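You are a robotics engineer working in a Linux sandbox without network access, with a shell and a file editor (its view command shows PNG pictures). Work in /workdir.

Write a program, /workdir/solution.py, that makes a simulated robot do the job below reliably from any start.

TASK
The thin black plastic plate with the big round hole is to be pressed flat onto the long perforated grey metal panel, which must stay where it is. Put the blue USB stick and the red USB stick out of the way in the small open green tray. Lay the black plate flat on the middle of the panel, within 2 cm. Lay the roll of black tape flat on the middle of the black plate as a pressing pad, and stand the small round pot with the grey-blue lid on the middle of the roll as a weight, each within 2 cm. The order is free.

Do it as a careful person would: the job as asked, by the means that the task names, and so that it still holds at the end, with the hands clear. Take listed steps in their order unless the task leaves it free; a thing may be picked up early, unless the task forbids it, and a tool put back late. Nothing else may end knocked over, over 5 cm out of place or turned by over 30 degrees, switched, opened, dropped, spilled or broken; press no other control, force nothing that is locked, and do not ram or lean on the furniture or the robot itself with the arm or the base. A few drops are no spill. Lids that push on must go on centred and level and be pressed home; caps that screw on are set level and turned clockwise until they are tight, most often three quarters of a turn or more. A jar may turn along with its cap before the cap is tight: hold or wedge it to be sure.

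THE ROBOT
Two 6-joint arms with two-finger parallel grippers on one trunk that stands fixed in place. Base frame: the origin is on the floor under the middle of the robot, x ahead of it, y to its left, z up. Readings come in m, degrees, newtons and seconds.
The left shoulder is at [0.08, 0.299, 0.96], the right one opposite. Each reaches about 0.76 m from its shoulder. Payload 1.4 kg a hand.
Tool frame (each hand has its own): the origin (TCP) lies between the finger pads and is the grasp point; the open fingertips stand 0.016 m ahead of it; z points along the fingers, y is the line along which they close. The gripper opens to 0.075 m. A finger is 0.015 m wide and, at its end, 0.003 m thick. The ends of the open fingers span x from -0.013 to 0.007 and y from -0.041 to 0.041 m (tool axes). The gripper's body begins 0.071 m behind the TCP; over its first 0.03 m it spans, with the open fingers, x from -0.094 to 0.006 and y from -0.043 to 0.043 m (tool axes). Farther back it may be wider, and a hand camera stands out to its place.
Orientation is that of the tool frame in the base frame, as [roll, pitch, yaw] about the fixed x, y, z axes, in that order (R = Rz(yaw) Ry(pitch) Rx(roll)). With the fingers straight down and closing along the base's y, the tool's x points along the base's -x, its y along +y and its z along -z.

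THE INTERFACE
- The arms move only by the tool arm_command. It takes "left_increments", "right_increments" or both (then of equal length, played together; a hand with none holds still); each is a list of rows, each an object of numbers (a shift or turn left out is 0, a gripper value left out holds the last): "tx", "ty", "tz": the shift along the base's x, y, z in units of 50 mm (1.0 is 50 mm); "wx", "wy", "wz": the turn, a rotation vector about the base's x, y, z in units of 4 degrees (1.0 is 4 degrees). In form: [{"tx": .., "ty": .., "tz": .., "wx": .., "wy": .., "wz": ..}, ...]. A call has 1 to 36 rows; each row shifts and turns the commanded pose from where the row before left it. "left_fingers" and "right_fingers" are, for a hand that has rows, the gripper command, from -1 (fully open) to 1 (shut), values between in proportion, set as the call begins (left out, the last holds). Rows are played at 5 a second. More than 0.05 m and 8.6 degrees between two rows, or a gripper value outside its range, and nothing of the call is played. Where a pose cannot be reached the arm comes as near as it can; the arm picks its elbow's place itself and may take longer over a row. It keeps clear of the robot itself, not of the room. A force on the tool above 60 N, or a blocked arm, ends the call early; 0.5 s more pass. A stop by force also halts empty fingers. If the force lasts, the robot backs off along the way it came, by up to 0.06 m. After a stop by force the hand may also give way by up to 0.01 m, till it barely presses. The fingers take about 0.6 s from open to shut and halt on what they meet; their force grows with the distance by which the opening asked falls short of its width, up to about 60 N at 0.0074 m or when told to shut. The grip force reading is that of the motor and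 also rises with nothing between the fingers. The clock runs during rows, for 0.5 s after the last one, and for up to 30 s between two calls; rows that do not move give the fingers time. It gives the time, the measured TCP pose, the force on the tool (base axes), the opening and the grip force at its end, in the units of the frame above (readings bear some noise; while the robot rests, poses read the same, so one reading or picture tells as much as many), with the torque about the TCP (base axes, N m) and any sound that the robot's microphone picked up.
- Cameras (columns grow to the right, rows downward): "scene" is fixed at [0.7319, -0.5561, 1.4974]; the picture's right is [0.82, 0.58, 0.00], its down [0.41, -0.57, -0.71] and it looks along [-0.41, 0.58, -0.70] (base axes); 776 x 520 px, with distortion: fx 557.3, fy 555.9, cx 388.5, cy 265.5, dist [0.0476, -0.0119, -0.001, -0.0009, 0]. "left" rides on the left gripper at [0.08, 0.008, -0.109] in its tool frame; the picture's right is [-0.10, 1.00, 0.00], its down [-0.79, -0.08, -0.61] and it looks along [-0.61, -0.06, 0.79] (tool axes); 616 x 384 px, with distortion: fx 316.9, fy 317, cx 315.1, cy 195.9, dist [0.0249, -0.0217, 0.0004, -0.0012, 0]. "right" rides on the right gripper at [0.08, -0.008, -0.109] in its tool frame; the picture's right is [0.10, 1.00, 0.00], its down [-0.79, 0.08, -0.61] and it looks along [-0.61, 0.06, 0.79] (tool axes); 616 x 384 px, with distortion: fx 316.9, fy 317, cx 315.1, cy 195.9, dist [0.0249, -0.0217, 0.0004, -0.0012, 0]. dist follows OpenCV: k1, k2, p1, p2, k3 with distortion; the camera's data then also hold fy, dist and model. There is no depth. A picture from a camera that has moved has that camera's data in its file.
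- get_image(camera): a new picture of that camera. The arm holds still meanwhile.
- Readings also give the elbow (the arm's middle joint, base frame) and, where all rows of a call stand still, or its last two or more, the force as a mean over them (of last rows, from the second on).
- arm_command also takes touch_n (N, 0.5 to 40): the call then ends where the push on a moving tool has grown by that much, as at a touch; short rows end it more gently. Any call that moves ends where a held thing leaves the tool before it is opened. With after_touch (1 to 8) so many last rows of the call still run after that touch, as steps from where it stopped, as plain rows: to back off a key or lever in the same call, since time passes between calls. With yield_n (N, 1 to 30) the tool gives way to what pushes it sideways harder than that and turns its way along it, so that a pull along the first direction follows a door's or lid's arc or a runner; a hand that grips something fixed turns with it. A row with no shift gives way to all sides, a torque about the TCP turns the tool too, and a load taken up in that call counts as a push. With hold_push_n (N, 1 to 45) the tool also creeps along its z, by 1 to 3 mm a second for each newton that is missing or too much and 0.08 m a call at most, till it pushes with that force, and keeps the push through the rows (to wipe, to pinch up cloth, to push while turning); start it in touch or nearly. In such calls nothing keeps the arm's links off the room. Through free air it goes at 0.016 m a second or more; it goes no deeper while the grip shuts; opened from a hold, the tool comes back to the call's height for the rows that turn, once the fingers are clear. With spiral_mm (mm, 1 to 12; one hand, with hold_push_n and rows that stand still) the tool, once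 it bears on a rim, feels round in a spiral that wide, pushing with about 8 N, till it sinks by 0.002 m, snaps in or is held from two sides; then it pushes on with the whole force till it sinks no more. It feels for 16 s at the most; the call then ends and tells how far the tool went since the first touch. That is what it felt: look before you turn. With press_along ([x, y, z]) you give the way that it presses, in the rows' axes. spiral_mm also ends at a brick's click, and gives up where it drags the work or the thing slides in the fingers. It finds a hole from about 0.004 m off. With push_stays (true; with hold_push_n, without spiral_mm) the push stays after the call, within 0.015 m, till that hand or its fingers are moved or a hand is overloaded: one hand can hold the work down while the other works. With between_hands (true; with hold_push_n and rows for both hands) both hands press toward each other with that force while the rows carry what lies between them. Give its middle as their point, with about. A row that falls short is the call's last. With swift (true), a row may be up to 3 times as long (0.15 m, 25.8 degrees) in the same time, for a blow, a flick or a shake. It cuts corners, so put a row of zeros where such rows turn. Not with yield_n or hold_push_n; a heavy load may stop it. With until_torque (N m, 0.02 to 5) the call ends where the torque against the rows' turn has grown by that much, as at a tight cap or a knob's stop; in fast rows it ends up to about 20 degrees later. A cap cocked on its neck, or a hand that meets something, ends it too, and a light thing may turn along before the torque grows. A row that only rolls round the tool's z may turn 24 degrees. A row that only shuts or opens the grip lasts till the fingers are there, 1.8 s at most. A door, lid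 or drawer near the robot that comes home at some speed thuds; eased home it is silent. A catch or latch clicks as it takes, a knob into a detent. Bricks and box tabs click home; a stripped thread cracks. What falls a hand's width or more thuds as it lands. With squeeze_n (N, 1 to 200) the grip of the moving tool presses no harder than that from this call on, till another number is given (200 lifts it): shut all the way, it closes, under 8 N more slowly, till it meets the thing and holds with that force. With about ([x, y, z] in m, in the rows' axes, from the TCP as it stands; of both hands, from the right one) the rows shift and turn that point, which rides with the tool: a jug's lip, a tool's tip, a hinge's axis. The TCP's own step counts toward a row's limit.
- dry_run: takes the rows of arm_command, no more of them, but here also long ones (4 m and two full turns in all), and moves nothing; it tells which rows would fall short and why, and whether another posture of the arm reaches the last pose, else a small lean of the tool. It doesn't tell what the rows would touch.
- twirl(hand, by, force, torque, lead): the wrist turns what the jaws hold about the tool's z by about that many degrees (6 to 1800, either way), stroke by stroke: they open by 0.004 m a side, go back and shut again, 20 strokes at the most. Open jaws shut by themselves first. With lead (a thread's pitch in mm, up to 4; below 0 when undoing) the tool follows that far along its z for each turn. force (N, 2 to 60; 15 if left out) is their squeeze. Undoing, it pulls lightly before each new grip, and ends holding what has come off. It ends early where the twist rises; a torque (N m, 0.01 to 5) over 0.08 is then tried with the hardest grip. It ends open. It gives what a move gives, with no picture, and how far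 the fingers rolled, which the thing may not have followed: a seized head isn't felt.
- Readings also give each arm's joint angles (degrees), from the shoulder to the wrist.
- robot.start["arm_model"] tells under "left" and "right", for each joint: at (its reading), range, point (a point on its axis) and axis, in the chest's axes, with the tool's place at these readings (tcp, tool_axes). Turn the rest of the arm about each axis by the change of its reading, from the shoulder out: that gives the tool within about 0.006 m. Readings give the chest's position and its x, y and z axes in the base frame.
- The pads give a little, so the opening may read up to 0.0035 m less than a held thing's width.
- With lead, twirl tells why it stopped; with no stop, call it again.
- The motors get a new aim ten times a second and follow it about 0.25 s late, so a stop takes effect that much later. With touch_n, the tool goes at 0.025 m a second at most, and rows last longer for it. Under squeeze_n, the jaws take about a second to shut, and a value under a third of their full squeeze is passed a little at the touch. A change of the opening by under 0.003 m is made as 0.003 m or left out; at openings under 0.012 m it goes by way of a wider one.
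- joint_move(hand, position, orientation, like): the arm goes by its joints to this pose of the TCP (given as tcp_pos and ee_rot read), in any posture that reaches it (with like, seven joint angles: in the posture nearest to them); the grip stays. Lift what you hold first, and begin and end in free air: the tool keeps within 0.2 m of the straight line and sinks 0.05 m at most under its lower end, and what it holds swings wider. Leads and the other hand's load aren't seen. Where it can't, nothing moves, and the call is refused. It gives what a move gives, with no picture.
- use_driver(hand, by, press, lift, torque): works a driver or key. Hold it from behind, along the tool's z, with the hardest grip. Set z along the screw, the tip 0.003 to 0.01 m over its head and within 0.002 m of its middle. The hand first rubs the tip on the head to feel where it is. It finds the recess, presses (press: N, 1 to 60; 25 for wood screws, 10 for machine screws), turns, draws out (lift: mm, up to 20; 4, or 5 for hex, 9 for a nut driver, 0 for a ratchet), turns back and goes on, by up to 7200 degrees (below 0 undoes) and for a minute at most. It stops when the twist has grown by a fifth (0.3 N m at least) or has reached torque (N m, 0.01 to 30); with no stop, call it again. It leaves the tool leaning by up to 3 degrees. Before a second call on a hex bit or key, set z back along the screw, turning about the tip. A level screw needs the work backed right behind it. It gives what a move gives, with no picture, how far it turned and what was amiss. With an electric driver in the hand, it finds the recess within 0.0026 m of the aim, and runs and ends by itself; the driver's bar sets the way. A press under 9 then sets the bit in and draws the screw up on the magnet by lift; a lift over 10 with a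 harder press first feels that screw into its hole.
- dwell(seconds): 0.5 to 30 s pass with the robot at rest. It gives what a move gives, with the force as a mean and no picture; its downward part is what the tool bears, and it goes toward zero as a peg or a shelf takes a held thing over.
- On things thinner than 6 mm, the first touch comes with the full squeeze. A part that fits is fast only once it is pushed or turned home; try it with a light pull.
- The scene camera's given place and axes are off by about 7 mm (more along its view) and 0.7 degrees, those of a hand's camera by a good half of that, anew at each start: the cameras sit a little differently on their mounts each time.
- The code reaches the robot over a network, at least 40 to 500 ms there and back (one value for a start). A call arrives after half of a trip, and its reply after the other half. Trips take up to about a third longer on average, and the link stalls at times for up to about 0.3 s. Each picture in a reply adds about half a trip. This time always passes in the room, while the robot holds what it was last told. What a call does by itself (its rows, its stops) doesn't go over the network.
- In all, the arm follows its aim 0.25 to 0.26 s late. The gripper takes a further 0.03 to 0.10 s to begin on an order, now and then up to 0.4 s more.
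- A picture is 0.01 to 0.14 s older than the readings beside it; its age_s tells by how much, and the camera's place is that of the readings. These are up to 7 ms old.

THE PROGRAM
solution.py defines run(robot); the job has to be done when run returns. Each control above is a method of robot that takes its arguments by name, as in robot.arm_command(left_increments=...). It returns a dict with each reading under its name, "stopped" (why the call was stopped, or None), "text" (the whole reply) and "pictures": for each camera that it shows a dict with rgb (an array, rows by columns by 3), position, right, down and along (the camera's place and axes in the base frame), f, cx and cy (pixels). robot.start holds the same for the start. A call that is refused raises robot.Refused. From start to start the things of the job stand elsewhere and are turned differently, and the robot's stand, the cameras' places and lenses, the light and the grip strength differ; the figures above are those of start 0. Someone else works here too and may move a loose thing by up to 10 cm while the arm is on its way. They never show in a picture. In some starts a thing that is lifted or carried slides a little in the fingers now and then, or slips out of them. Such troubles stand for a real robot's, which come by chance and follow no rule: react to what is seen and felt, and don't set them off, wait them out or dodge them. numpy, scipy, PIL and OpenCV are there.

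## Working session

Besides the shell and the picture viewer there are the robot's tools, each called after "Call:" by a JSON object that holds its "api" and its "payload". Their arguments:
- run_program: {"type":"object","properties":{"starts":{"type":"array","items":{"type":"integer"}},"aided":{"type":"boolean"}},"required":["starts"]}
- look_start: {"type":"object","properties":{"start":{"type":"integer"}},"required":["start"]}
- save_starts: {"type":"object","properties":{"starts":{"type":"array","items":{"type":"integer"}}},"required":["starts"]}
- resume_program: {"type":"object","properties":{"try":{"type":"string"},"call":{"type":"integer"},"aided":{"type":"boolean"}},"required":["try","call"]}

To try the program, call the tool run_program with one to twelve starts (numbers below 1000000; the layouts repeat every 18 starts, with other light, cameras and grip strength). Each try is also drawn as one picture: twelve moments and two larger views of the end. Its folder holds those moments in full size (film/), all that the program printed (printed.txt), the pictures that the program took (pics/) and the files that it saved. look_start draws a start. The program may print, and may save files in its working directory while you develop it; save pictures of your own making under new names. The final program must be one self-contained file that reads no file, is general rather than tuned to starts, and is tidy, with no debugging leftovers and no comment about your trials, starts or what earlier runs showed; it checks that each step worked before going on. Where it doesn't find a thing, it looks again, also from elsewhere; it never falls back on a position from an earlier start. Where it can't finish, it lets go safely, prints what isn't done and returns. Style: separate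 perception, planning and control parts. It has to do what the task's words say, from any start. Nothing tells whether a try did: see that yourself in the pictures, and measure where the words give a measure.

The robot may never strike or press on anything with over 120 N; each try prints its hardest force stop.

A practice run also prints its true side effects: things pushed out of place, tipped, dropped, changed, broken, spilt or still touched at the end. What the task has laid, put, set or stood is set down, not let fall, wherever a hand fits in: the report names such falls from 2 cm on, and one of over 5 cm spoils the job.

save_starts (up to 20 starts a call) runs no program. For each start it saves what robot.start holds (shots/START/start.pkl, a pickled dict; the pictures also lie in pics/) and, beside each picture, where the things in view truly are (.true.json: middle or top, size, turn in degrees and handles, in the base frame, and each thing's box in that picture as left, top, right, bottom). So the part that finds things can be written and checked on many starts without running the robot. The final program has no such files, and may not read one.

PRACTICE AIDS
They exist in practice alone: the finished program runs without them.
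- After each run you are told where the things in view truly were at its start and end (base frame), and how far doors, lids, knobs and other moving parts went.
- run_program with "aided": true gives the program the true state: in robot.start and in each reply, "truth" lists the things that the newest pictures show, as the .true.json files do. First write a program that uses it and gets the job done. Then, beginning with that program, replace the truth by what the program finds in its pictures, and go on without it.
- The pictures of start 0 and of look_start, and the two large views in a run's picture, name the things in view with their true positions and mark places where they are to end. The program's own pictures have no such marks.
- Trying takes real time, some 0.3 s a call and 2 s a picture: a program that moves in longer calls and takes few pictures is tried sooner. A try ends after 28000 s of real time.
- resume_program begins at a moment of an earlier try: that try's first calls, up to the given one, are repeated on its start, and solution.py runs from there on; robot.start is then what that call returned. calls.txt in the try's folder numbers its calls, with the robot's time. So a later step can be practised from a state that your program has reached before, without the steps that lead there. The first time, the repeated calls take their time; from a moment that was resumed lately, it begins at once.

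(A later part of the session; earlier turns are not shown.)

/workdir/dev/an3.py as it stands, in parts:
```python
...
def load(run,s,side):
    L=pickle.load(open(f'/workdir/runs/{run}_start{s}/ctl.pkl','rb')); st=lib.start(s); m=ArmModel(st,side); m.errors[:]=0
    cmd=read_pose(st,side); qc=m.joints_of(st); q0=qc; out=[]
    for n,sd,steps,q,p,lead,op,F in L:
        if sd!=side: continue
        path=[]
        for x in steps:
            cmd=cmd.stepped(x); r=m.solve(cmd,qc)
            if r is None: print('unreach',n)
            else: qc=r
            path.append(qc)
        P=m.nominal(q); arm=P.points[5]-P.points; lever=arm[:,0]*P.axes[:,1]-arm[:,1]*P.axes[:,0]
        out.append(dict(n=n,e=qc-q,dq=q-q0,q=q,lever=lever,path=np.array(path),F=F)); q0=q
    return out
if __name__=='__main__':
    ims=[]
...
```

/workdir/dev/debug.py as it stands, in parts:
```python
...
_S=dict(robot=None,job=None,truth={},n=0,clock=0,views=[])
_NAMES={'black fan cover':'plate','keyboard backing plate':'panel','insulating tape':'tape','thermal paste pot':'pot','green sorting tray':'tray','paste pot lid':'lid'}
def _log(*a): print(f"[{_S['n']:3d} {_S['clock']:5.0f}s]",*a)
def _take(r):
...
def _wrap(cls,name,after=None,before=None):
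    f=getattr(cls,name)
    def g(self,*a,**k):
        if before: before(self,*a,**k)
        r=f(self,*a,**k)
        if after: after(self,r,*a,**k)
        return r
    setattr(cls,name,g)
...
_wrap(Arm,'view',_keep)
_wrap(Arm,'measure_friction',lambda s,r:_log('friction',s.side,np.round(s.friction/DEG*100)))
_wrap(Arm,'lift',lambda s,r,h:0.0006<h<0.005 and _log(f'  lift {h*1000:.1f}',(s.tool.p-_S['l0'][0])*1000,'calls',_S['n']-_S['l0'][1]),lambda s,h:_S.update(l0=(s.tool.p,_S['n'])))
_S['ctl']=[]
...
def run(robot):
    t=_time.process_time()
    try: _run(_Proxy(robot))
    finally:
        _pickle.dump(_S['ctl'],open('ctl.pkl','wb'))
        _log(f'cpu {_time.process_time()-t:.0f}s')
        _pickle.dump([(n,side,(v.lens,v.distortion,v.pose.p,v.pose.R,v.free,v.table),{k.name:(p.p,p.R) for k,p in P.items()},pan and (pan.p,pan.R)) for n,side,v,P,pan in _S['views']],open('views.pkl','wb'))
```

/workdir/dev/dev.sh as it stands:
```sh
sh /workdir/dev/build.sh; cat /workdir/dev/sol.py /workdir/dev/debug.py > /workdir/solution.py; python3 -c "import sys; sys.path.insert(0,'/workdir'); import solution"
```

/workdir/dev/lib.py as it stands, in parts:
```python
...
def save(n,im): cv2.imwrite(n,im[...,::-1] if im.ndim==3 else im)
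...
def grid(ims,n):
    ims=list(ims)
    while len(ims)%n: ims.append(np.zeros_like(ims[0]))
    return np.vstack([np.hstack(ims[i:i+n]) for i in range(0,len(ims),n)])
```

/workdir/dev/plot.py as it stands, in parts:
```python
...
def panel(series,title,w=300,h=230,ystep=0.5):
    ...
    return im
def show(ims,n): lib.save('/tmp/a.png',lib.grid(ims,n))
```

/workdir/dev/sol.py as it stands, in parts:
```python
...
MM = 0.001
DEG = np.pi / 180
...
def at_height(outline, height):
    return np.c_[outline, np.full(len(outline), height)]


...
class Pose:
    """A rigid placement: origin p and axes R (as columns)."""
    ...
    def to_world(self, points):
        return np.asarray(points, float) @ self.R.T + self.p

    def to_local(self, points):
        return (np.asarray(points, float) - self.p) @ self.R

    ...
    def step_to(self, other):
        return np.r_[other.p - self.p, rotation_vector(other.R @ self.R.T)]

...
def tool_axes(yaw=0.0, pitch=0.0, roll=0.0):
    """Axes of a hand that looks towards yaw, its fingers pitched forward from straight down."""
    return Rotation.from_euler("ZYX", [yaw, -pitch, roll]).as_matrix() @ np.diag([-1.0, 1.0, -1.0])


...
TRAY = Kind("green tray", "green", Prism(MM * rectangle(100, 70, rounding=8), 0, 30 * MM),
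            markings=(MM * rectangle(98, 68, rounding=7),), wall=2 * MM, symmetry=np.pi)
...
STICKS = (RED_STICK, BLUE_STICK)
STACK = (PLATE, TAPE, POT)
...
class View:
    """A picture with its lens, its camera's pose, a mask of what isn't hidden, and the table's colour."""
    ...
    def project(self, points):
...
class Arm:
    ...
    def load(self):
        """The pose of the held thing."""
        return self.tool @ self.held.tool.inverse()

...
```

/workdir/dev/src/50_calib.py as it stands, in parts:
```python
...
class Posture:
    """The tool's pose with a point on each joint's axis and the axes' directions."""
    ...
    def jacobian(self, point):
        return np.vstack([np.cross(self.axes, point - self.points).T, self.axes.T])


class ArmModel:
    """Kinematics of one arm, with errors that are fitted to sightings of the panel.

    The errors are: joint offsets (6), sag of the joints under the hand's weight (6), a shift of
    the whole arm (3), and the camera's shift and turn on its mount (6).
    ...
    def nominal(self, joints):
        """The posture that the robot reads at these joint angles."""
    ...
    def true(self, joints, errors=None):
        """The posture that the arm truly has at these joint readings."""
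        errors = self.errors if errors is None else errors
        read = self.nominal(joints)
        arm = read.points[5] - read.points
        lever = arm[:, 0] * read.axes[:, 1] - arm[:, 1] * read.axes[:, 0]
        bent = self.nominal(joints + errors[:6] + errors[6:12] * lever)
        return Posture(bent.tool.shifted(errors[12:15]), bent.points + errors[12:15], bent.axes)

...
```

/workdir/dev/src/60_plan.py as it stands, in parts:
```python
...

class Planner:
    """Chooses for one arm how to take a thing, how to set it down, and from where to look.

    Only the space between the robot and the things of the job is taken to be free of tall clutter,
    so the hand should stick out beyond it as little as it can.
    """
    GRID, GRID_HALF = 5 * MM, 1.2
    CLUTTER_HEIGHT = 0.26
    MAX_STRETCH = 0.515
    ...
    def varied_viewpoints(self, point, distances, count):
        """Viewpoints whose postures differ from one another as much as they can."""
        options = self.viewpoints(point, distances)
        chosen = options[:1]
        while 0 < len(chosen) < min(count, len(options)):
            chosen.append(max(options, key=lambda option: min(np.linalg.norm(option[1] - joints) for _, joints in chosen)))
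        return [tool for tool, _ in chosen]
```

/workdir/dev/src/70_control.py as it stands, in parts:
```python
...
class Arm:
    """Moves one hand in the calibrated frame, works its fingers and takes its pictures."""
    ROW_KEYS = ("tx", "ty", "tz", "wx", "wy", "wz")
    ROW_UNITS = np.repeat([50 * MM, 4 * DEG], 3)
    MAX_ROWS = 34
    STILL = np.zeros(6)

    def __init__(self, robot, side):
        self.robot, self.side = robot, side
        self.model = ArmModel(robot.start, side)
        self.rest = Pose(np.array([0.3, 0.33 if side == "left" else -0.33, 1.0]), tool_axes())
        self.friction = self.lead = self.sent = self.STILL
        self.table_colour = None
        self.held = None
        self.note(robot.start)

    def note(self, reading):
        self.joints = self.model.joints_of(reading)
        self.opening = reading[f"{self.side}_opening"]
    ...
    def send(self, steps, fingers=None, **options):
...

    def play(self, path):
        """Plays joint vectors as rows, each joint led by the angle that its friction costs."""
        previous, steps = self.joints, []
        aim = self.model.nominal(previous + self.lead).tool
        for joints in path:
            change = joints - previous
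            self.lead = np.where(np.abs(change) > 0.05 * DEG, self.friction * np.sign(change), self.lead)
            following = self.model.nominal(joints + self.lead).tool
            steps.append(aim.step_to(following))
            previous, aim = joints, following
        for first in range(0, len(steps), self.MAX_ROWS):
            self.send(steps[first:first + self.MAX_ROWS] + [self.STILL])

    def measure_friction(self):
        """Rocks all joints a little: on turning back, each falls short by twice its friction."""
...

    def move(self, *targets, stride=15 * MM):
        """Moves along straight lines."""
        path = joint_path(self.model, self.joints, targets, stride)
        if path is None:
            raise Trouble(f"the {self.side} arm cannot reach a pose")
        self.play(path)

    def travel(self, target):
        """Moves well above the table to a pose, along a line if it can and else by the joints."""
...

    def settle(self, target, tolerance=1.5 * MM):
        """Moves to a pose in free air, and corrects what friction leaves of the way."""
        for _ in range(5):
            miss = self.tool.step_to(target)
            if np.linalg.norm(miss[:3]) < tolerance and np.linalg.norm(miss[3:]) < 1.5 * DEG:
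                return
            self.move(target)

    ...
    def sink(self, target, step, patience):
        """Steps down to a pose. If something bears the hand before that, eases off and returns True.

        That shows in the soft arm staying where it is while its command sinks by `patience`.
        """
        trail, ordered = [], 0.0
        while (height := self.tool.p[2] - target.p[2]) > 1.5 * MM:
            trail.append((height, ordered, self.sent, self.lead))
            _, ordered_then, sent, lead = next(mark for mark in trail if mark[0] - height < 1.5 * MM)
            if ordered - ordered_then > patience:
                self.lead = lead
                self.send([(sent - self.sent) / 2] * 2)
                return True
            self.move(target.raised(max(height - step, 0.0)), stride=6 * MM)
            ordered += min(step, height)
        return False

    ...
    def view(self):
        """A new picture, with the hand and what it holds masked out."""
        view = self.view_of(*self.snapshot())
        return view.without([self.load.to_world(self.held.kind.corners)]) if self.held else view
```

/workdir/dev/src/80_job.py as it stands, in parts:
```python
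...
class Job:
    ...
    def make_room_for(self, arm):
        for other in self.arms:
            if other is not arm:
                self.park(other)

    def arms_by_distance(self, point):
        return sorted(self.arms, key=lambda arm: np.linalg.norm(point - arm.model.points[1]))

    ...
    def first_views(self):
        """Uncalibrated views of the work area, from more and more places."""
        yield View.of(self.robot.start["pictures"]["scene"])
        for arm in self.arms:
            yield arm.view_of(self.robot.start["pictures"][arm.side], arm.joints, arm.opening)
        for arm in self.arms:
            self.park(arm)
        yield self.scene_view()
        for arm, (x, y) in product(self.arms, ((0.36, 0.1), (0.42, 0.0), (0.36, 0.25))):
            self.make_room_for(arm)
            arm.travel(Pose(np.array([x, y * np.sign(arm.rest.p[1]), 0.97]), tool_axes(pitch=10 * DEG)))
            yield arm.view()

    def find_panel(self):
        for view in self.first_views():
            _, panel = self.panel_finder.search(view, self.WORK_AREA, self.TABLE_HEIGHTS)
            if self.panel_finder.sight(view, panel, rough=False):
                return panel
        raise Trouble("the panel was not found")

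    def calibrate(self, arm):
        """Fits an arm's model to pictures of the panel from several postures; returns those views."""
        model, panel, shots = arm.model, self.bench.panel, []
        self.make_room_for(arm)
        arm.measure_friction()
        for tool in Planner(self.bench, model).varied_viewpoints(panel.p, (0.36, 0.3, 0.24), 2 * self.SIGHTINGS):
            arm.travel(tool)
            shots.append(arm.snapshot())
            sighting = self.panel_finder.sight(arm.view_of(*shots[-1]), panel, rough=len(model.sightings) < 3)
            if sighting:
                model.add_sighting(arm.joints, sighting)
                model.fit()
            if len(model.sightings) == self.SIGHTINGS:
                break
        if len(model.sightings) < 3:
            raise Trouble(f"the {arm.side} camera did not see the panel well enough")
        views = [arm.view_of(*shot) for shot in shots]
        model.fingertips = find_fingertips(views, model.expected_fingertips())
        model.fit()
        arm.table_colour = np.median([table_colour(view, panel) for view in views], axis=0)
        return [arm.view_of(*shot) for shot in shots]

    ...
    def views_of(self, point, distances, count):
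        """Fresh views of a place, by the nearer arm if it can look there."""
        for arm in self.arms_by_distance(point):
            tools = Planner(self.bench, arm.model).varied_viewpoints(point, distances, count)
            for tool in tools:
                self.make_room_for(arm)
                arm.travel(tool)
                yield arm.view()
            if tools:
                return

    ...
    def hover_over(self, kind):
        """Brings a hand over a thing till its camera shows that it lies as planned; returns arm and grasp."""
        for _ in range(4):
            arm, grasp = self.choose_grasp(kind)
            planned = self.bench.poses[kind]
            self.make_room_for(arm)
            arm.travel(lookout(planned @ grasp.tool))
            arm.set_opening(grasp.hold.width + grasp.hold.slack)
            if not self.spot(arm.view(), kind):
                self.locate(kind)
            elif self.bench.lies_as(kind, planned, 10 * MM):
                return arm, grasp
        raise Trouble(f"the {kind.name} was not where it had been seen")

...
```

```bash
cd /workdir/dev; cat > ed.py <<'EOF'
class Ed:
    def __init__(s,p): s.p='/workdir/dev/'+p; s.s=open(s.p).read()
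    def __enter__(s): return s
    def __exit__(s,e,*a):
        if e is None: open(s.p,'w').write(s.s)
    def rep(s,a,b):
        assert s.s.count(a)==1,(s.s.count(a),a); s.s=s.s.replace(a,b)
    def cut(s,a,b,new):
        i=s.s.index(a); j=s.s.index(b,i) if b else len(s.s); s.s=s.s[:i]+new+s.s[j:]
EOF
python3 - <<'EOF'
from ed import Ed
with Ed('src/50_calib.py') as e:
    e.rep('''        return np.vstack([np.cross(self.axes, point - self.points).T, self.axes.T])
''','''        return np.vstack([np.cross(self.axes, point - self.points).T, self.axes.T])

    def levers(self):
        """The lever arm of the hand's weight about each joint."""
        arm = self.points[5] - self.points
        return arm[:, 0] * self.axes[:, 1] - arm[:, 1] * self.axes[:, 0]
''')
    e.cut('        read = self.nominal(joints)\n','        return Posture(bent','''        bent = self.nominal(joints + errors[:6] + errors[6:12] * self.nominal(joints).levers())
''')
with Ed('src/70_control.py') as e:
    e.rep('''    STILL = np.zeros(6)
''','''    STILL = np.zeros(6)
    # Friction keeps each joint short of its command by an angle that grows with its load's lever.
    FRICTION = np.array([0.11, 0.0, 0.35, 0.18, 0.2, 0.17]) * DEG
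    FRICTION_PER_METRE = np.array([0.0, 1.65, 0.0, 0.0, 0.0, 0.0]) * DEG
    LEAST_REVERSAL = np.array([0.12, 0.1, 0.2, 0.3, 0.3, 0.5]) * DEG
''')
    e.rep('''        self.friction = self.lead = self.sent = self.STILL
''','''        self.directions = np.ones(6)
        self.sent = self.STILL
''')
    e.cut('    def play(self, path):','    def move(self','''    def aim_for(self, joints):
        """The pose to command so that the joints, turning as they last did, come to rest at these angles."""
        friction = self.FRICTION + self.FRICTION_PER_METRE * np.abs(self.model.nominal(joints).levers())
        return self.model.nominal(joints + self.directions * friction).tool

    def play(self, path):
        """Plays joint vectors as rows, leaving out reversals that are too small to be made reliably."""
        reached, steps = self.joints, []
        aim = self.aim_for(reached)
        for joints in eased([reached, *path]):
            reverses = (joints - reached) * self.directions < -self.LEAST_REVERSAL
            self.directions = np.where(reverses, -self.directions, self.directions)
            reached = np.where((joints - reached) * self.directions > 0, joints, reached)
            previous, aim = aim, self.aim_for(reached)
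            steps.append(previous.step_to(aim))
        for first in range(0, len(steps), self.MAX_ROWS):
            self.send(steps[first:first + self.MAX_ROWS] + [self.STILL])

''')
    e.rep('tolerance=1.5 * MM):','tolerance=2 * MM):')
    e.rep('''        for _ in range(5):
            miss''','''        for _ in range(4):
            miss''')
    e.rep('self.sent, self.lead))','self.sent, self.directions))')
    e.rep('sent, lead = next','sent, directions = next')
    e.rep('self.lead = lead','self.directions = directions')
with Ed('src/60_plan.py') as e:
    e.rep('''class Planner:''','''def eased(path):
    """A path without its start, with its first and last steps divided if it is long, to begin and end gently."""
    if len(path) < 4:
        return path[1:]
    return [path[0] + (path[1] - path[0]) / 3, *path[1:-1],
            *(path[-2] + (path[-1] - path[-2]) * share for share in (0.55, 0.88, 1.0))]


class Planner:''')
with Ed('src/80_job.py') as e:
    e.cut('''        self.make_room_for(arm)
        arm.measure_friction()''','''            shots.append''','''        viewpoints = Planner(self.bench, model).varied_viewpoints(panel.p, (0.36, 0.3, 0.24), 2 * self.SIGHTINGS)
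        for _ in self.tour(arm, viewpoints):
''')
    e.rep('''    def arms_by_distance''','''    def tour(self, arm, tools):
        """Takes a hand to one pose after another, leaving out those that it cannot get to."""
        for tool in tools:
            self.make_room_for(arm)
            try:
                arm.travel(tool)
            except Trouble:
                continue
            yield tool

    def arms_by_distance''')
    e.rep('''            for tool in tools:
                self.make_room_for(arm)
                arm.travel(tool)
                yield arm.view()
''','''            for _ in self.tour(arm, tools):
                yield arm.view()
''')
    e.cut('        for arm, (x, y) in product(self.arms, ((0.36','    def find_panel','''        for arm in self.arms:
            places = np.array([(0.36, 0.1, 0.97), (0.42, 0.0, 0.97), (0.36, 0.25, 0.97)]) * np.sign(arm.rest.p)
            for _ in self.tour(arm, [Pose(place, tool_axes(pitch=10 * DEG)) for place in places]):
                yield arm.view()

''')
with Ed('debug.py') as e:
    e.cut("_wrap(Arm,'measure_friction'","_wrap(Arm,'lift'","")
    e.rep('s.lead','s.directions')
    e.rep("def _log(*a): print(f\"[{_S['n']:3d} {_S['clock']:5.0f}s]\",*a)","""_LOG=open('log.txt','w') if __name__!='solution' or not __file__.startswith('/workdir/solution') else open('/dev/null','w')
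_print=print
def print(*a): _print(*a,file=_LOG,flush=True); _print(*a)
def _log(*a): _print(f\"[{_S['n']:3d} {_S['clock']:5.0f}s]\",*a,file=_LOG,flush=True)""")
    e.cut("_LOG=open('log.txt','w') if","_print=print","")
    e.rep("    t=_time.process_time()\n","    global _LOG\n    _LOG=open('log.txt','w'); t=_time.process_time()\n")
EOF
sh dev.sh
```

```text
(no output)
```

Call:
{"api": "run_program", "payload": {"starts": [12,1,2,4,5,7], "aided": true}}

```text
start 12: the program ran to its end; ended at 423 s after 239 calls; force stops 0; side effects: none; picture: runs/012_start12/film.png
truly, at the start (base frame, m): usb stick middle [0.531, 0.122, 0.728], turned 84.0 degrees; green sorting tray top [0.664, 0.326, 0.723], turned -157.0 degrees; usb stick middle [0.445, 0.171, 0.728], turned 84.0 degrees; black fan cover middle [0.53, 0.276, 0.724], turned 84.0 degrees; keyboard backing plate middle [0.452, 0.019, 0.723], turned 84.0 degrees; insulating tape middle [0.373, -0.211, 0.731], turned -78.0 degrees; thermal paste pot middle [0.419, -0.349, 0.735], turned 84.0 degrees; broken white clip middle [0.433, -0.103, 0.725], turned 94.0 degrees; paste spreader middle [0.467, 0.461, 0.725], turned 159.0 degrees; paste pot lid middle [0.419, -0.349, 0.748], turned 84.0 degrees; green sorting tray middle [0.664, 0.326, 0.737], turned -157.0 degrees; black brush middle [0.48, 0.57, 0.729], turned 166.0 degrees; alcohol spray trigger middle [0.658, 0.561, 0.902], turned to -0.0 degrees (shut 0.0, open 20.0)
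truly, at the end (base frame, m): usb stick middle [0.65, 0.334, 0.73], turned -159.0 degrees; green sorting tray top [0.666, 0.327, 0.723], turned -159.0 degrees; usb stick middle [0.68, 0.318, 0.73], turned -149.0 degrees; black fan cover middle [0.458, 0.011, 0.726], turned 83.0 degrees; keyboard backing plate middle [0.453, 0.019, 0.723], turned 84.0 degrees; insulating tape middle [0.462, 0.014, 0.737], turned -54.0 degrees; thermal paste pot middle [0.466, 0.012, 0.76], turned 93.0 degrees; white connector middle [0.622, -0.346, 0.92], turned 137.0 degrees; paste spreader middle [0.467, 0.461, 0.725], turned 159.0 degrees; broken white clip middle [0.433, -0.104, 0.725], turned 94.0 degrees; power jack lead middle [0.652, -0.431, 0.918]; black brush middle [0.48, 0.57, 0.729], turned 166.0 degrees; paste pot lid middle [0.466, 0.012, 0.773], turned 93.0 degrees; green sorting tray middle [0.666, 0.327, 0.737], turned -159.0 degrees; purple lid middle [0.66, -0.566, 0.891], turned 80.0 degrees
truly, parts that move: alcohol spray trigger turns from 0 (shut) to 20 (open) degrees: -0 at the start, -0 to -0 on the way, -0 at the end; laptop lid turns from 0 (shut) to 125 (open) degrees: -0 at the start, -0 to -0 on the way, -0 at the end; top middle drawer unit drawer slides from 0 (shut) to 455 (open) mm: 0 at the start, 0 to 0 on the way, 0 at the end
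The red USB stick is in its place.
The blue USB stick is in its place.
The black plate is in its place.
The tape roll is in its place.
The pot is not yet in its place.
The pot is in its place.
The job is done.

start 1: the program ran to its end; ended at 381 s after 208 calls; force stops 0; side effects: none; picture: runs/012_start1/film.png
truly, at the start (base frame, m): usb stick middle [0.503, 0.108, 0.718], turned 86.0 degrees; green sorting tray top [0.597, 0.351, 0.714], turned 130.0 degrees; usb stick middle [0.415, 0.154, 0.719], turned 86.0 degrees; black fan cover middle [0.428, 0.329, 0.714], turned 86.0 degrees; keyboard backing plate middle [0.428, 0.003, 0.713], turned 86.0 degrees; insulating tape middle [0.464, -0.252, 0.722], turned 111.0 degrees; thermal paste pot middle [0.41, -0.366, 0.725], turned 86.0 degrees; broken white clip middle [0.414, -0.121, 0.716], turned 96.0 degrees; paste pot lid middle [0.41, -0.366, 0.739], turned 86.0 degrees; white connector middle [0.61, -0.37, 0.91], turned 159.0 degrees; paste spreader middle [0.425, 0.444, 0.715], turned 161.0 degrees; green sorting tray middle [0.597, 0.351, 0.727], turned 130.0 degrees
truly, at the end (base frame, m): usb stick middle [0.61, 0.342, 0.721], turned 173.0 degrees; green sorting tray top [0.596, 0.351, 0.714], turned 131.0 degrees; usb stick middle [0.582, 0.368, 0.721], turned -175.0 degrees; black fan cover middle [0.435, -0.003, 0.716], turned 96.0 degrees; keyboard backing plate middle [0.428, 0.003, 0.713], turned 86.0 degrees; insulating tape middle [0.434, -0.007, 0.728], turned 147.0 degrees; thermal paste pot middle [0.434, -0.004, 0.75], turned 116.0 degrees; paste spreader middle [0.425, 0.444, 0.715], turned 161.0 degrees; white connector middle [0.61, -0.37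, 0.91], turned 159.0 degrees; black brush middle [0.434, 0.554, 0.719], turned 168.0 degrees; power jack lead middle [0.655, -0.442, 0.908]; paste pot lid middle [0.434, -0.004, 0.764], turned 116.0 degrees; green sorting tray middle [0.596, 0.351, 0.727], turned 131.0 degrees; power jack middle [0.652, -0.528, 0.892], turned 95.0 degrees
truly, parts that move: laptop lid turns from 0 (shut) to 125 (open) degrees: -0 at the start, -0 to -0 on the way, -0 at the end; top middle drawer unit drawer slides from 0 (shut) to 455 (open) mm: 0 at the start, 0 to 0 on the way, 0 at the end; alcohol spray trigger turns from 0 (shut) to 20 (open) degrees: -0 at the start, -0 to -0 on the way, -0 at the end
The red USB stick is in its place.
A step failed: the blue USB stick is no longer under the hand.
The blue USB stick is in its place.
The black plate is in its place.
The tape roll is in its place.
The pot is in its place.
The job is done.

start 2: the program ran to its end; ended at 814 s after 385 calls; force stops 0; side effects: none; picture: runs/012_start2/film.png
truly, at the start (base frame, m): usb stick middle [0.53, 0.146, 0.717], turned 85.0 degrees; green sorting tray top [0.673, 0.295, 0.712], turned -125.0 degrees; usb stick middle [0.443, 0.193, 0.717], turned 85.0 degrees; black fan cover middle [0.437, 0.394, 0.712], turned 85.0 degrees; keyboard backing plate middle [0.453, 0.042, 0.711], turned 85.0 degrees; insulating tape middle [0.519, -0.21, 0.72], turned 172.0 degrees; thermal paste pot middle [0.428, -0.327, 0.723], turned 85.0 degrees; paste pot lid middle [0.428, -0.327, 0.737], turned 85.0 degrees; white connector middle [0.679, -0.341, 0.909], turned 173.0 degrees
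truly, at the end (base frame, m): usb stick middle [0.683, 0.31, 0.719], turned 179.0 degrees; green sorting tray top [0.67, 0.295, 0.712], turned -124.0 degrees; usb stick middle [0.659, 0.276, 0.719], turned -180.0 degrees; black fan cover middle [0.462, 0.036, 0.714], turned 85.0 degrees; keyboard backing plate middle [0.454, 0.041, 0.711], turned 85.0 degrees; insulating tape middle [0.465, 0.037, 0.726], turned 151.0 degrees; thermal paste pot middle [0.47, 0.039, 0.748], turned 75.0 degrees; paste spreader middle [0.458, 0.483, 0.713], turned 160.0 degrees; white connector middle [0.679, -0.341, 0.909], turned 173.0 degrees; power jack lead middle [0.695, -0.415, 0.908]; paste pot lid middle [0.47, 0.039, 0.762], turned 75.0 degrees; black brush middle [0.469, 0.593, 0.717], turned 167.0 degrees; alcohol spray trigger middle [0.647, 0.587, 0.891], turned to -0.0 degrees (shut 0.0, open 20.0); purple lid middle [0.673, -0.54, 0.879], turned 82.0 degrees
truly, parts that move: laptop lid turns from 0 (shut) to 125 (open) degrees: -0 at the start, -0 to -0 on the way, -0 at the end; top middle drawer unit drawer slides from 0 (shut) to 455 (open) mm: 0 at the start, 0 to 0 on the way, 0 at the end; alcohol spray trigger turns from 0 (shut) to 20 (open) degrees: -0 at the start, -0 to -0 on the way, -0 at the end; bench scale tare button slides from 0 (shut) to 2 (open) mm: -0 at the start, -0 to -0 on the way, -0 at the end
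The red USB stick is in its place.
The blue USB stick is in its place.
The black plate is in its place.
The tape roll is in its place.
The pot is in its place.
The pot is not yet in its place.
The tape roll is in its place.
The pot is in its place.
A step failed: the blue USB stick is no longer under the hand.
A step failed: the blue USB stick is no longer under the hand.
A step failed: the blue USB stick is no longer under the hand.
A step failed: the blue USB stick is no longer under the hand.
A step failed: the blue USB stick is no longer under the hand.
A step failed: the blue USB stick is no longer under the hand.
The job is done.

start 4: the program ran to its end; ended at 480 s after 283 calls; force stops 0; side effects: none; picture: runs/012_start4/film.png
truly, at the start (base frame, m): usb stick middle [0.545, 0.184, 0.73], turned 94.0 degrees; green sorting tray top [0.595, 0.37, 0.725], turned 4.0 degrees; usb stick middle [0.451, 0.217, 0.73], turned 94.0 degrees; black fan cover middle [0.412, 0.329, 0.725], turned 94.0 degrees; keyboard backing plate middle [0.486, 0.068, 0.724], turned 94.0 degrees; insulating tape middle [0.436, -0.188, 0.733], turned -43.0 degrees; thermal paste pot middle [0.52, -0.3, 0.736], turned 94.0 degrees; broken white clip middle [0.489, -0.056, 0.727], turned 105.0 degrees; paste spreader middle [0.419, 0.505, 0.726], turned 169.0 degrees; green sorting tray middle [0.595, 0.37, 0.738], turned 4.0 degrees; paste pot lid middle [0.52, -0.3, 0.75], turned 94.0 degrees
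truly, at the end (base frame, m): usb stick middle [0.607, 0.364, 0.732], turned -147.0 degrees; green sorting tray top [0.596, 0.37, 0.725], turned 4.0 degrees; usb stick middle [0.577, 0.369, 0.732], turned -127.0 degrees; black fan cover middle [0.486, 0.063, 0.727], turned 94.0 degrees; keyboard backing plate middle [0.486, 0.068, 0.724], turned 94.0 degrees; insulating tape middle [0.488, 0.062, 0.739], turned -76.0 degrees; thermal paste pot middle [0.49, 0.061, 0.761], turned 114.0 degrees; paste spreader middle [0.419, 0.505, 0.726], turned 169.0 degrees; paste pot lid middle [0.49, 0.061, 0.775], turned 114.0 degrees; green sorting tray middle [0.596, 0.37, 0.738], turned 4.0 degrees; black brush middle [0.412, 0.615, 0.73], turned 176.0 degrees
truly, parts that move: laptop lid turns from 0 (shut) to 125 (open) degrees: -0 at the start, -0 to -0 on the way, -0 at the end; top middle drawer unit drawer slides from 0 (shut) to 455 (open) mm: 0 at the start, 0 to 0 on the way, 0 at the end; alcohol spray trigger turns from 0 (shut) to 20 (open) degrees: -0 at the start, -0 to -0 on the way, -0 at the end; bench scale tare button slides from 0 (shut) to 2 (open) mm: -0 at the start, -0 to -0 on the way, -0 at the end; spray bottle trigger turns from 0 (shut) to 20 (open) degrees: -0 at the start, -0 to -0 on the way, -0 at the end
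The red USB stick is in its place.
The blue USB stick is in its place.
The black plate is in its place.
The tape roll is in its place.
The pot is in its place.
The pot is not yet in its place.
The tape roll is in its place.
The pot is in its place.
The job is done.

start 5: the program ran to its end; ended at 422 s after 262 calls; force stops 0; side effects: none; picture: runs/012_start5/film.png
truly, at the start (base frame, m): usb stick middle [0.526, 0.167, 0.723], turned 89.0 degrees; green sorting tray top [0.525, 0.346, 0.718], turned -100.0 degrees; usb stick middle [0.436, 0.209, 0.723], turned 88.0 degrees; black fan cover middle [0.375, 0.349, 0.719], turned 88.0 degrees; keyboard backing plate middle [0.455, 0.058, 0.718], turned 88.0 degrees; insulating tape middle [0.385, -0.199, 0.726], turned -123.0 degrees; thermal paste pot middle [0.451, -0.311, 0.73], turned 88.0 degrees; broken white clip middle [0.445, -0.066, 0.72], turned 99.0 degrees; green sorting tray middle [0.525, 0.346, 0.732], turned -100.0 degrees; paste spreader middle [0.435, 0.499, 0.72], turned 163.0 degrees; paste pot lid middle [0.451, -0.311, 0.743], turned 88.0 degrees
truly, at the end (base frame, m): usb stick middle [0.499, 0.356, 0.725], turned -127.0 degrees; green sorting tray top [0.509, 0.341, 0.718], turned -93.0 degrees; usb stick middle [0.508, 0.326, 0.725], turned -145.0 degrees; black fan cover middle [0.459, 0.053, 0.721], turned 89.0 degrees; keyboard backing plate middle [0.456, 0.055, 0.718], turned 88.0 degrees; insulating tape middle [0.464, 0.061, 0.732], turned -136.0 degrees; thermal paste pot middle [0.468, 0.06, 0.755], turned 42.0 degrees; green sorting tray middle [0.509, 0.341, 0.732], turned -93.0 degrees; paste spreader middle [0.435, 0.499, 0.72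], turned 163.0 degrees; white connector middle [0.677, -0.301, 0.915], turned 157.0 degrees; paste pot lid middle [0.468, 0.06, 0.768], turned 42.0 degrees; black brush middle [0.439, 0.609, 0.724], turned 170.0 degrees; power jack lead middle [0.711, -0.378, 0.913]
truly, parts that move: laptop lid turns from 0 (shut) to 125 (open) degrees: -0 at the start, -0 to -0 on the way, -0 at the end; top middle drawer unit drawer slides from 0 (shut) to 455 (open) mm: 0 at the start, 0 to 0 on the way, 0 at the end; alcohol spray trigger turns from 0 (shut) to 20 (open) degrees: -0 at the start, -0 to -0 on the way, -0 at the end
The red USB stick is in its place.
The blue USB stick is in its place.
A step failed: the fingers did not come down beside the red USB stick.
The black plate is in its place.
The tape roll is in its place.
The pot is not yet in its place.
The pot is in its place.
The job is done.

start 7: the program ran to its end; ended at 392 s after 245 calls; force stops 0; side effects: none; picture: runs/012_start7/film.png
truly, at the start (base frame, m): usb stick middle [0.566, 0.195, 0.723], turned 93.0 degrees; green sorting tray top [0.636, 0.43, 0.718], turned -54.0 degrees; usb stick middle [0.473, 0.23, 0.724], turned 93.0 degrees; black fan cover middle [0.481, 0.365, 0.719], turned 93.0 degrees; keyboard backing plate middle [0.504, 0.081, 0.718], turned 93.0 degrees; insulating tape middle [0.579, -0.131, 0.727], turned -4.0 degrees; thermal paste pot middle [0.53, -0.288, 0.73], turned 93.0 degrees; broken white clip middle [0.505, -0.044, 0.721], turned 103.0 degrees; paste spreader middle [0.447, 0.519, 0.72], turned 168.0 degrees; green sorting tray middle [0.636, 0.43, 0.732], turned -54.0 degrees; paste pot lid middle [0.53, -0.288, 0.744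], turned 93.0 degrees
truly, at the end (base frame, m): usb stick middle [0.638, 0.417, 0.726], turned 157.0 degrees; green sorting tray top [0.635, 0.428, 0.718], turned -54.0 degrees; usb stick middle [0.623, 0.445, 0.726], turned -177.0 degrees; black fan cover middle [0.507, 0.077, 0.721], turned 93.0 degrees; keyboard backing plate middle [0.506, 0.082, 0.718], turned 93.0 degrees; insulating tape middle [0.509, 0.074, 0.733], turned 2.0 degrees; thermal paste pot middle [0.509, 0.082, 0.755], turned 143.0 degrees; paste spreader middle [0.447, 0.519, 0.72], turned 168.0 degrees; paste pot lid middle [0.509, 0.082, 0.769], turned 143.0 degrees; black brush middle [0.443, 0.629, 0.724], turned 175.0 degrees; green sorting tray middle [0.635, 0.428, 0.732], turned -54.0 degrees
truly, parts that move: top middle drawer unit drawer slides from 0 (shut) to 455 (open) mm: 0 at the start, 0 to 0 on the way, 0 at the end; laptop lid turns from 0 (shut) to 125 (open) degrees: -0 at the start, -0 to -0 on the way, -0 at the end; spray bottle trigger turns from 0 (shut) to 20 (open) degrees: -0 at the start, -0 to -0 on the way, -0 at the end
The red USB stick is in its place.
The blue USB stick is in its place.
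The black plate is in its place.
The tape roll is not yet in its place.
The tape roll is in its place.
The pot is in its place.
The job is done.
```

```bash
cd /workdir/runs; awk '/GRASP tape/{f=1} f' 012_start2/log.txt | cut -c1-140 | head -75
```

```text
[146   322s] GRASP tape roll right yaw 0 pitch 35 roll 0 w 62 (516.6,-216.0,710.0 0)
[149   331s]     confirm tape roll (515.5,-217.4,710.0 0) col 0.89 edge 1.07 vis 1.00 err [-0.9 -0.5] yaw 0 tilt 0
[153   338s]     confirm tape roll (516.8,-219.3,710.0 0) col 0.91 edge 1.04 vis 1.00 err [ 0.4 -2.4] yaw 0 tilt 0
[158   348s]   grip 60.8 16.7 tip z 5.3
[158   348s]   release (457.4,29.6,716.0 14) pitch 35 roll 0 gap 0
[161   354s]     confirm black plate (460.5,34.1,712.0 84) col 0.53 edge 0.96 vis 0.65 err [1.2 5. ] yaw 1 tilt 0
[161   354s]   release (460.5,34.1,716.0 14) pitch 35 roll 0 gap 0
[171   371s]   touch True miss [1.9 2.5 2. ] [-1.5, -0.8, 1.8]
[171   371s]   let go, opening 60.4
[174   377s]     confirm black plate (461.0,31.5,712.0 85) col 0.70 edge 1.06 vis 0.58 err [1.6 2.4] yaw 0 tilt 0
[174   377s]     confirm tape roll (466.1,38.2,716.0 0) col 0.89 edge 0.96 vis 1.00 err [2.8 2.1] yaw 0 tilt 0
The tape roll is in its place.
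[174   377s] GRASP pot right yaw 0 pitch 35 roll 0 w 45 (424.9,-334.2,710.0 0)
[177   384s]     confirm pot (425.7,-337.9,710.0 0) col 0.92 edge 0.98 vis 1.00 err [ 0.3 -4. ] yaw 0 tilt 0
[180   390s]     confirm pot (425.6,-338.2,710.0 0) col 0.94 edge 0.98 vis 1.00 err [ 0.3 -4.3] yaw 0 tilt 0
[188   405s]   grip 45.2 16.4 tip z 6.1
[188   405s]   release (466.1,38.2,735.0 10) pitch 35 roll 0 gap 0
[191   413s]     confirm tape roll (464.1,38.7,716.0 0) col 0.94 edge 0.93 vis 1.00 err [0.7 2.6] yaw 0 tilt 0
[191   413s]   release (464.1,38.7,735.0 20) pitch 35 roll 0 gap 0
[192   415s]   lift 1.1 [ 0.9 -0.1  1.3] calls 1
[202   432s]   touch True miss [3.1 1.6 0.1] [-1.8, -0.8, 0.8]
[202   432s]   let go, opening 45.2
[205   437s]     confirm pot (468.7,42.5,735.0 0) col 0.94 edge 1.03 vis 1.00 err [1.4 1.4] yaw 0 tilt 0
The pot is in its place.
[205   437s] REVIEW
[208   447s]     panel score 0.37 (448.6,32.9,712.0 85)
[208   447s]     confirm pot (465.9,39.5,735.0 0) col 0.92 edge 0.98 vis 0.89 err [-1.4 -1.6] yaw 0 tilt 0
[208   447s]     confirm black plate (457.4,28.3,712.0 84) col 0.90 edge 1.24 vis 0.62 err [-2.  -0.8] yaw 1 tilt 0
[210   452s]     confirm green tray (660.2,290.6,710.0 54) col 0.72 edge 0.85 vis 0.92 err [-7.2  2.5] yaw 2 tilt 0
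[210   452s]     confirm red USB stick (651.9,272.4,712.0 -178) col 0.84 edge 0.76 vis 1.00 err [-4.5  3.3] yaw 2 tilt 0
[210   452s]     confirm blue USB stick (683.4,306.5,712.0 -179) col 0.79 edge 0.76 vis 0.90 err [3.1 3.4] yaw 2 tilt 0
[210   452s] GRASP pot left yaw 330 pitch 25 roll 0 w 45 (465.9,39.5,735.0 0)
[213   459s]     confirm pot (464.6,41.9,735.0 0) col 0.92 edge 0.96 vis 1.00 err [-2.7  0.8] yaw 0 tilt 0
[216   464s]     confirm pot (464.9,42.1,735.0 0) col 0.93 edge 0.96 vis 1.00 err [-2.4  1. ] yaw 0 tilt 0
[223   478s]   grip 45.2 16.3 tip z 30.9
[223   478s]   release (407.8,-89.0,712.0 -40) pitch 25 roll 0 gap 32
[234   497s]   touch True miss [ 1.7 -4.2  3.2] [-1.9, 2.7, 2.3]
[234   497s]   let go, opening 45.2
[237   503s]     confirm pot (413.4,-96.1,712.0 0) col 0.88 edge 0.96 vis 1.00 err [ 0.  -2.2] yaw 0 tilt 4
The pot is not yet in its place.
[237   503s] GRASP tape roll left yaw 340 pitch 25 roll 0 w 62 (464.1,38.7,716.0 0)
[240   510s]     confirm tape roll (462.0,36.6,716.0 0) col 0.97 edge 1.05 vis 1.00 err [-1.3  0.5] yaw 0 tilt 0
[245   518s]     confirm tape roll (460.3,34.4,716.0 0) col 0.89 edge 0.95 vis 1.00 err [-3.  -1.7] yaw 0 tilt 0
[250   529s]   grip 61.2 16.1 tip z 9.6
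[250   529s]   release (457.4,28.3,716.0 -36) pitch 25 roll 0 gap 0
[253   534s]     confirm black plate (458.3,30.5,712.0 85) col 0.46 edge 0.87 vis 0.48 err [-1.1  1.4] yaw 0 tilt 0
[253   534s]   release (458.3,30.5,716.0 -35) pitch 25 roll 0 gap 0
[262   550s]   touch True miss [ 3. -1. -1.] [-0.2, -0.1, -0.5]
[262   550s]   let go, opening 61.2
[265   555s]     confirm black plate (458.0,30.6,712.0 85) col 0.70 edge 1.16 vis 0.63 err [-1.4  1.5] yaw 0 tilt 0
[265   555s]     confirm tape roll (461.0,31.5,716.0 0) col 0.90 edge 1.03 vis 1.00 err [-1.3  1.4] yaw 0 tilt 0
The tape roll is in its place.
[265   555s] GRASP pot right yaw 10 pitch 25 roll 0 w 45 (413.4,-96.1,712.0 0)
[268   564s]     confirm pot (415.4,-93.6,712.0 0) col 0.85 edge 0.88 vis 1.00 err [2.1 0.3] yaw 0 tilt 4
[271   570s]     confirm pot (415.9,-95.0,712.0 0) col 0.88 edge 0.87 vis 1.00 err [ 2.5 -1.1] yaw 0 tilt 4
[277   582s]   grip 46.0 16.7 tip z 6.1
[277   582s]   release (461.0,31.5,735.0 10) pitch 25 roll 0 gap 0
[280   587s]     confirm tape roll (462.8,29.7,716.0 0) col 0.89 edge 0.91 vis 1.00 err [ 0.4 -0.4] yaw 0 tilt 0
[280   587s]   release (462.8,29.7,735.0 10) pitch 25 roll 0 gap 0
[281   590s]   lift 2.0 [ 0.3 -0.6  2.5] calls 1
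[289   603s]   touch True miss [2.2 1.8 0.4] [-2.8, -2.5, 0.3]
[289   603s]   let go, opening 46.0
[292   609s]     confirm pot (467.7,33.3,735.0 0) col 0.93 edge 1.05 vis 1.00 err [0.4 1.2] yaw 0 tilt 0
The pot is in its place.
[292   609s] REVIEW
[295   619s]     panel score 0.34 (449.0,33.5,712.0 85)
[295   619s]     confirm pot (465.4,31.1,735.0 0) col 0.92 edge 0.93 vis 1.00 err [-1.9 -1. ] yaw 0 tilt 0
[295   619s]     confirm black plate (457.4,28.6,712.0 84) col 0.88 edge 1.23 vis 0.75 err [-1.9 -0.5] yaw 1 tilt 0
[297   624s]     confirm green tray (658.5,290.4,710.0 56) col 0.71 edge 0.80 vis 1.00 err [-8.9  2.3] yaw 0 tilt 0
[297   624s]     confirm red USB stick (650.8,272.6,712.0 -179) col 0.83 edge 0.76 vis 1.00 err [-5.5  3.5] yaw 1 tilt 0
[297   624s]     confirm blue USB stick (680.6,306.4,712.0 180) col 0.76 edge 0.74 vis 1.00 err [0.2 3.3] yaw 1 tilt 0
[297   624s] GRASP blue USB stick left yaw 360 pitch 35 roll 0 w 18 (680.6,306.4,712.0 180)
[300   632s]     confirm blue USB stick (674.8,305.7,712.0 180) col 0.71 edge 0.66 vis 1.00 err [-5.5  2.6] yaw 1 tilt 0
[305   640s]     confirm blue USB stick (683.1,302.2,712.0 -179) col 0.52 edge 0.52 vis 1.00 err [ 2.8 -0.9] yaw 2 tilt 0
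[305   640s]     search blue USB stick (701.0,302.8,712.0 2) col 0.49 edge 0.60 vis 1.00 err [20.7 -0.3] yaw 177 tilt 0
```

```bash
cd /workdir/dev; cat > ov.py <<'EOF'
from sol import *
import sys,pickle,glob,lib
KN={k.name:k for k in (TRAY,*STICKS,*STACK)}
def views(run):
    d=f'/workdir/runs/{run}'; V={}
    for n,side,(K,D,p,R,free,table),P,pan in pickle.load(open(d+'/views.pkl','rb')):
        rgb=cv2.imread(glob.glob(f'{d}/pics/{n:03d}_*.png')[0])[...,::-1].copy()
        V[n]=(View(rgb,K,D,Pose(p,R),np.unpackbits(free)[:rgb.shape[0]*rgb.shape[1]].reshape(rgb.shape[:2]).astype(np.float32),table),{KN[k]:Pose(*v) for k,v in P.items()},pan and Pose(*pan))
    return V
def draw(v,P):
    im=cv2.resize((255*(v.rgb/255)**0.7).astype(np.uint8),None,fx=1,fy=1)
    for k,pose in P.items():
        for h in (k.body.bottom,k.body.top)[int(k is not TRAY):]:
            pts=pose.to_world(at_height(k.body.outline,h))
            if v.pose.to_local(pts)[:,2].min()>0.02: cv2.polylines(im,[(v.project(pts)*16).astype(np.int32)],True,(255,255,0),1,cv2.LINE_AA,4)
    return im
if __name__=='__main__':
    V=views(sys.argv[1]); ns=sorted(V); ims=[]
    for n in map(int,sys.argv[3:]):
        nxt=[m for m in ns if m>n]; im=draw(V[n][0],V[nxt[0] if nxt else n][1]); cv2.putText(im,str(n),(4,18),0,0.6,(255,0,0),2); ims.append(im)
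    lib.save('/tmp/a.png',lib.grid(ims,int(sys.argv[2])))
EOF
python3 ov.py 012_start2 2 297 300 305 210; awk '/GRASP red/{f=1} /GRASP black/{f=0} f' ../runs/012_start5/log.txt | cut -c1-140
```

```text
[ 27    76s] GRASP red USB stick left yaw 268 pitch 20 roll 0 w 18 (437.2,199.5,712.0 88)
[ 31    92s]     confirm red USB stick (437.6,196.1,712.0 89) col 0.83 edge 0.88 vis 1.00 err [ 0.4 -2.2] yaw 1 tilt 0
[ 37    98s]     confirm red USB stick (437.6,195.0,712.0 89) col 0.83 edge 0.90 vis 1.00 err [ 0.4 -3.4] yaw 1 tilt 0
[ 46   108s]   touch True miss [ 0.3 -0.4 -0.3] [0.1, -0.4, 4.0]
[ 50   112s]   lift 2.0 [-1.1 -0.4  2.2] calls 4
[ 51   115s]   grip 17.2 16.4 tip z 5.9
[ 51   115s]   release (523.4,318.9,712.0 -151) pitch 20 roll -9 gap 6
[ 54   123s]     confirm green tray (529.7,338.4,710.0 79) col 0.95 edge 1.04 vis 0.83 err [3.5 3. ] yaw 1 tilt 0
[ 54   123s]   release (526.2,320.7,712.0 -151) pitch 20 roll -9 gap 6
[ 64   134s]   touch True miss [2.4 1.7 2.7] [-0.5, 0.2, 1.8]
[ 64   134s]   let go, opening 17.2
[ 67   139s]     confirm green tray (530.9,338.2,710.0 79) col 0.86 edge 1.08 vis 0.92 err [3.7 2.9] yaw 1 tilt 0
[ 67   139s]     confirm red USB stick (530.3,323.1,712.0 -155) col 0.86 edge 0.80 vis 1.00 err [7.2 3.7] yaw 1 tilt 0
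The red USB stick is in its place.
[ 67   139s] GRASP blue USB stick left yaw 268 pitch 35 roll 0 w 18 (527.9,156.1,712.0 88)
[ 70   148s]     confirm blue USB stick (529.4,157.0,712.0 88) col 0.73 edge 0.85 vis 1.00 err [0.3 1.7] yaw 1 tilt 11
[ 75   154s]     confirm blue USB stick (528.9,150.9,712.0 88) col 0.74 edge 0.81 vis 1.00 err [-0.2 -4.4] yaw 1 tilt 11
[ 85   165s]   touch True miss [ 0.2 -1.  -0.8] [-0.7, -0.2, 1.8]
[ 87   167s]   lift 2.0 [-1.2  0.6  3.5] calls 2
[ 88   170s]   grip 17.6 16.6 tip z 7.0
[ 88   170s]   release (527.3,351.2,712.0 -131) pitch 35 roll 0 gap 1
[ 91   179s]     confirm green tray (530.4,339.0,710.0 79) col 0.83 edge 1.07 vis 0.76 err [3.2 3.7] yaw 1 tilt 0
[ 91   179s]   release (526.8,352.0,712.0 -131) pitch 35 roll 0 gap 2
[108   197s]   touch True miss [ 2.2 -0.3  7.1] [2.8, 0.8, 5.2]
[108   197s]   let go, opening 17.6
[111   202s]     confirm green tray (511.7,336.4,710.0 84) col 0.74 edge 1.03 vis 0.86 err [6.5 4.1] yaw 0 tilt 0
[111   202s]     confirm blue USB stick (505.6,351.6,712.0 -130) col 0.70 edge 0.71 vis 1.00 err [8.5 6.2] yaw 0 tilt 0
The blue USB stick is in its place.
[111   202s] GRASP red USB stick left yaw 25 pitch 30 roll 0 w 18 (530.3,323.1,712.0 -155)
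[114   206s]     confirm red USB stick (514.2,322.1,712.0 -147) col 0.86 edge 0.85 vis 1.00 err [9.  5.7] yaw 1 tilt 0
[114   206s] GRASP red USB stick left yaw 33 pitch 30 roll 0 w 18 (514.2,322.1,712.0 -147)
[116   208s]     confirm red USB stick (514.2,321.0,712.0 -149) col 0.84 edge 0.86 vis 1.00 err [9.1 4.7] yaw 1 tilt 0
[121   214s]     confirm red USB stick (514.6,322.6,712.0 -147) col 0.84 edge 0.74 vis 1.00 err [9.4 6.3] yaw 1 tilt 0
[135   229s]   touch True miss [4.8 2.1 9.2] [-2.0, -1.4, 7.6]
A step failed: the fingers did not come down beside the red USB stick.
[136   230s]    TEXT None ["left hand out of reach, approached as far as the arm can: row 1 (row 1: the arm can't take that pose from this pTraceback (most recent call last):
  File "/workdir/dev/ov.py", line 18, in <module>
    V=views(sys.argv[1]); ns=sorted(V); ims=[]
  File "/workdir/dev/ov.py", line 7, in views
    rgb=cv2.imread(glob.glob(f'{d}/pics/{n:03d}_*.png')[0])[...,::-1].copy()
                   ~~~~~~~~~~~~~~~~~~~~~~~~~~~~~~~~~~~~^^^
IndexError: list index out of range
```

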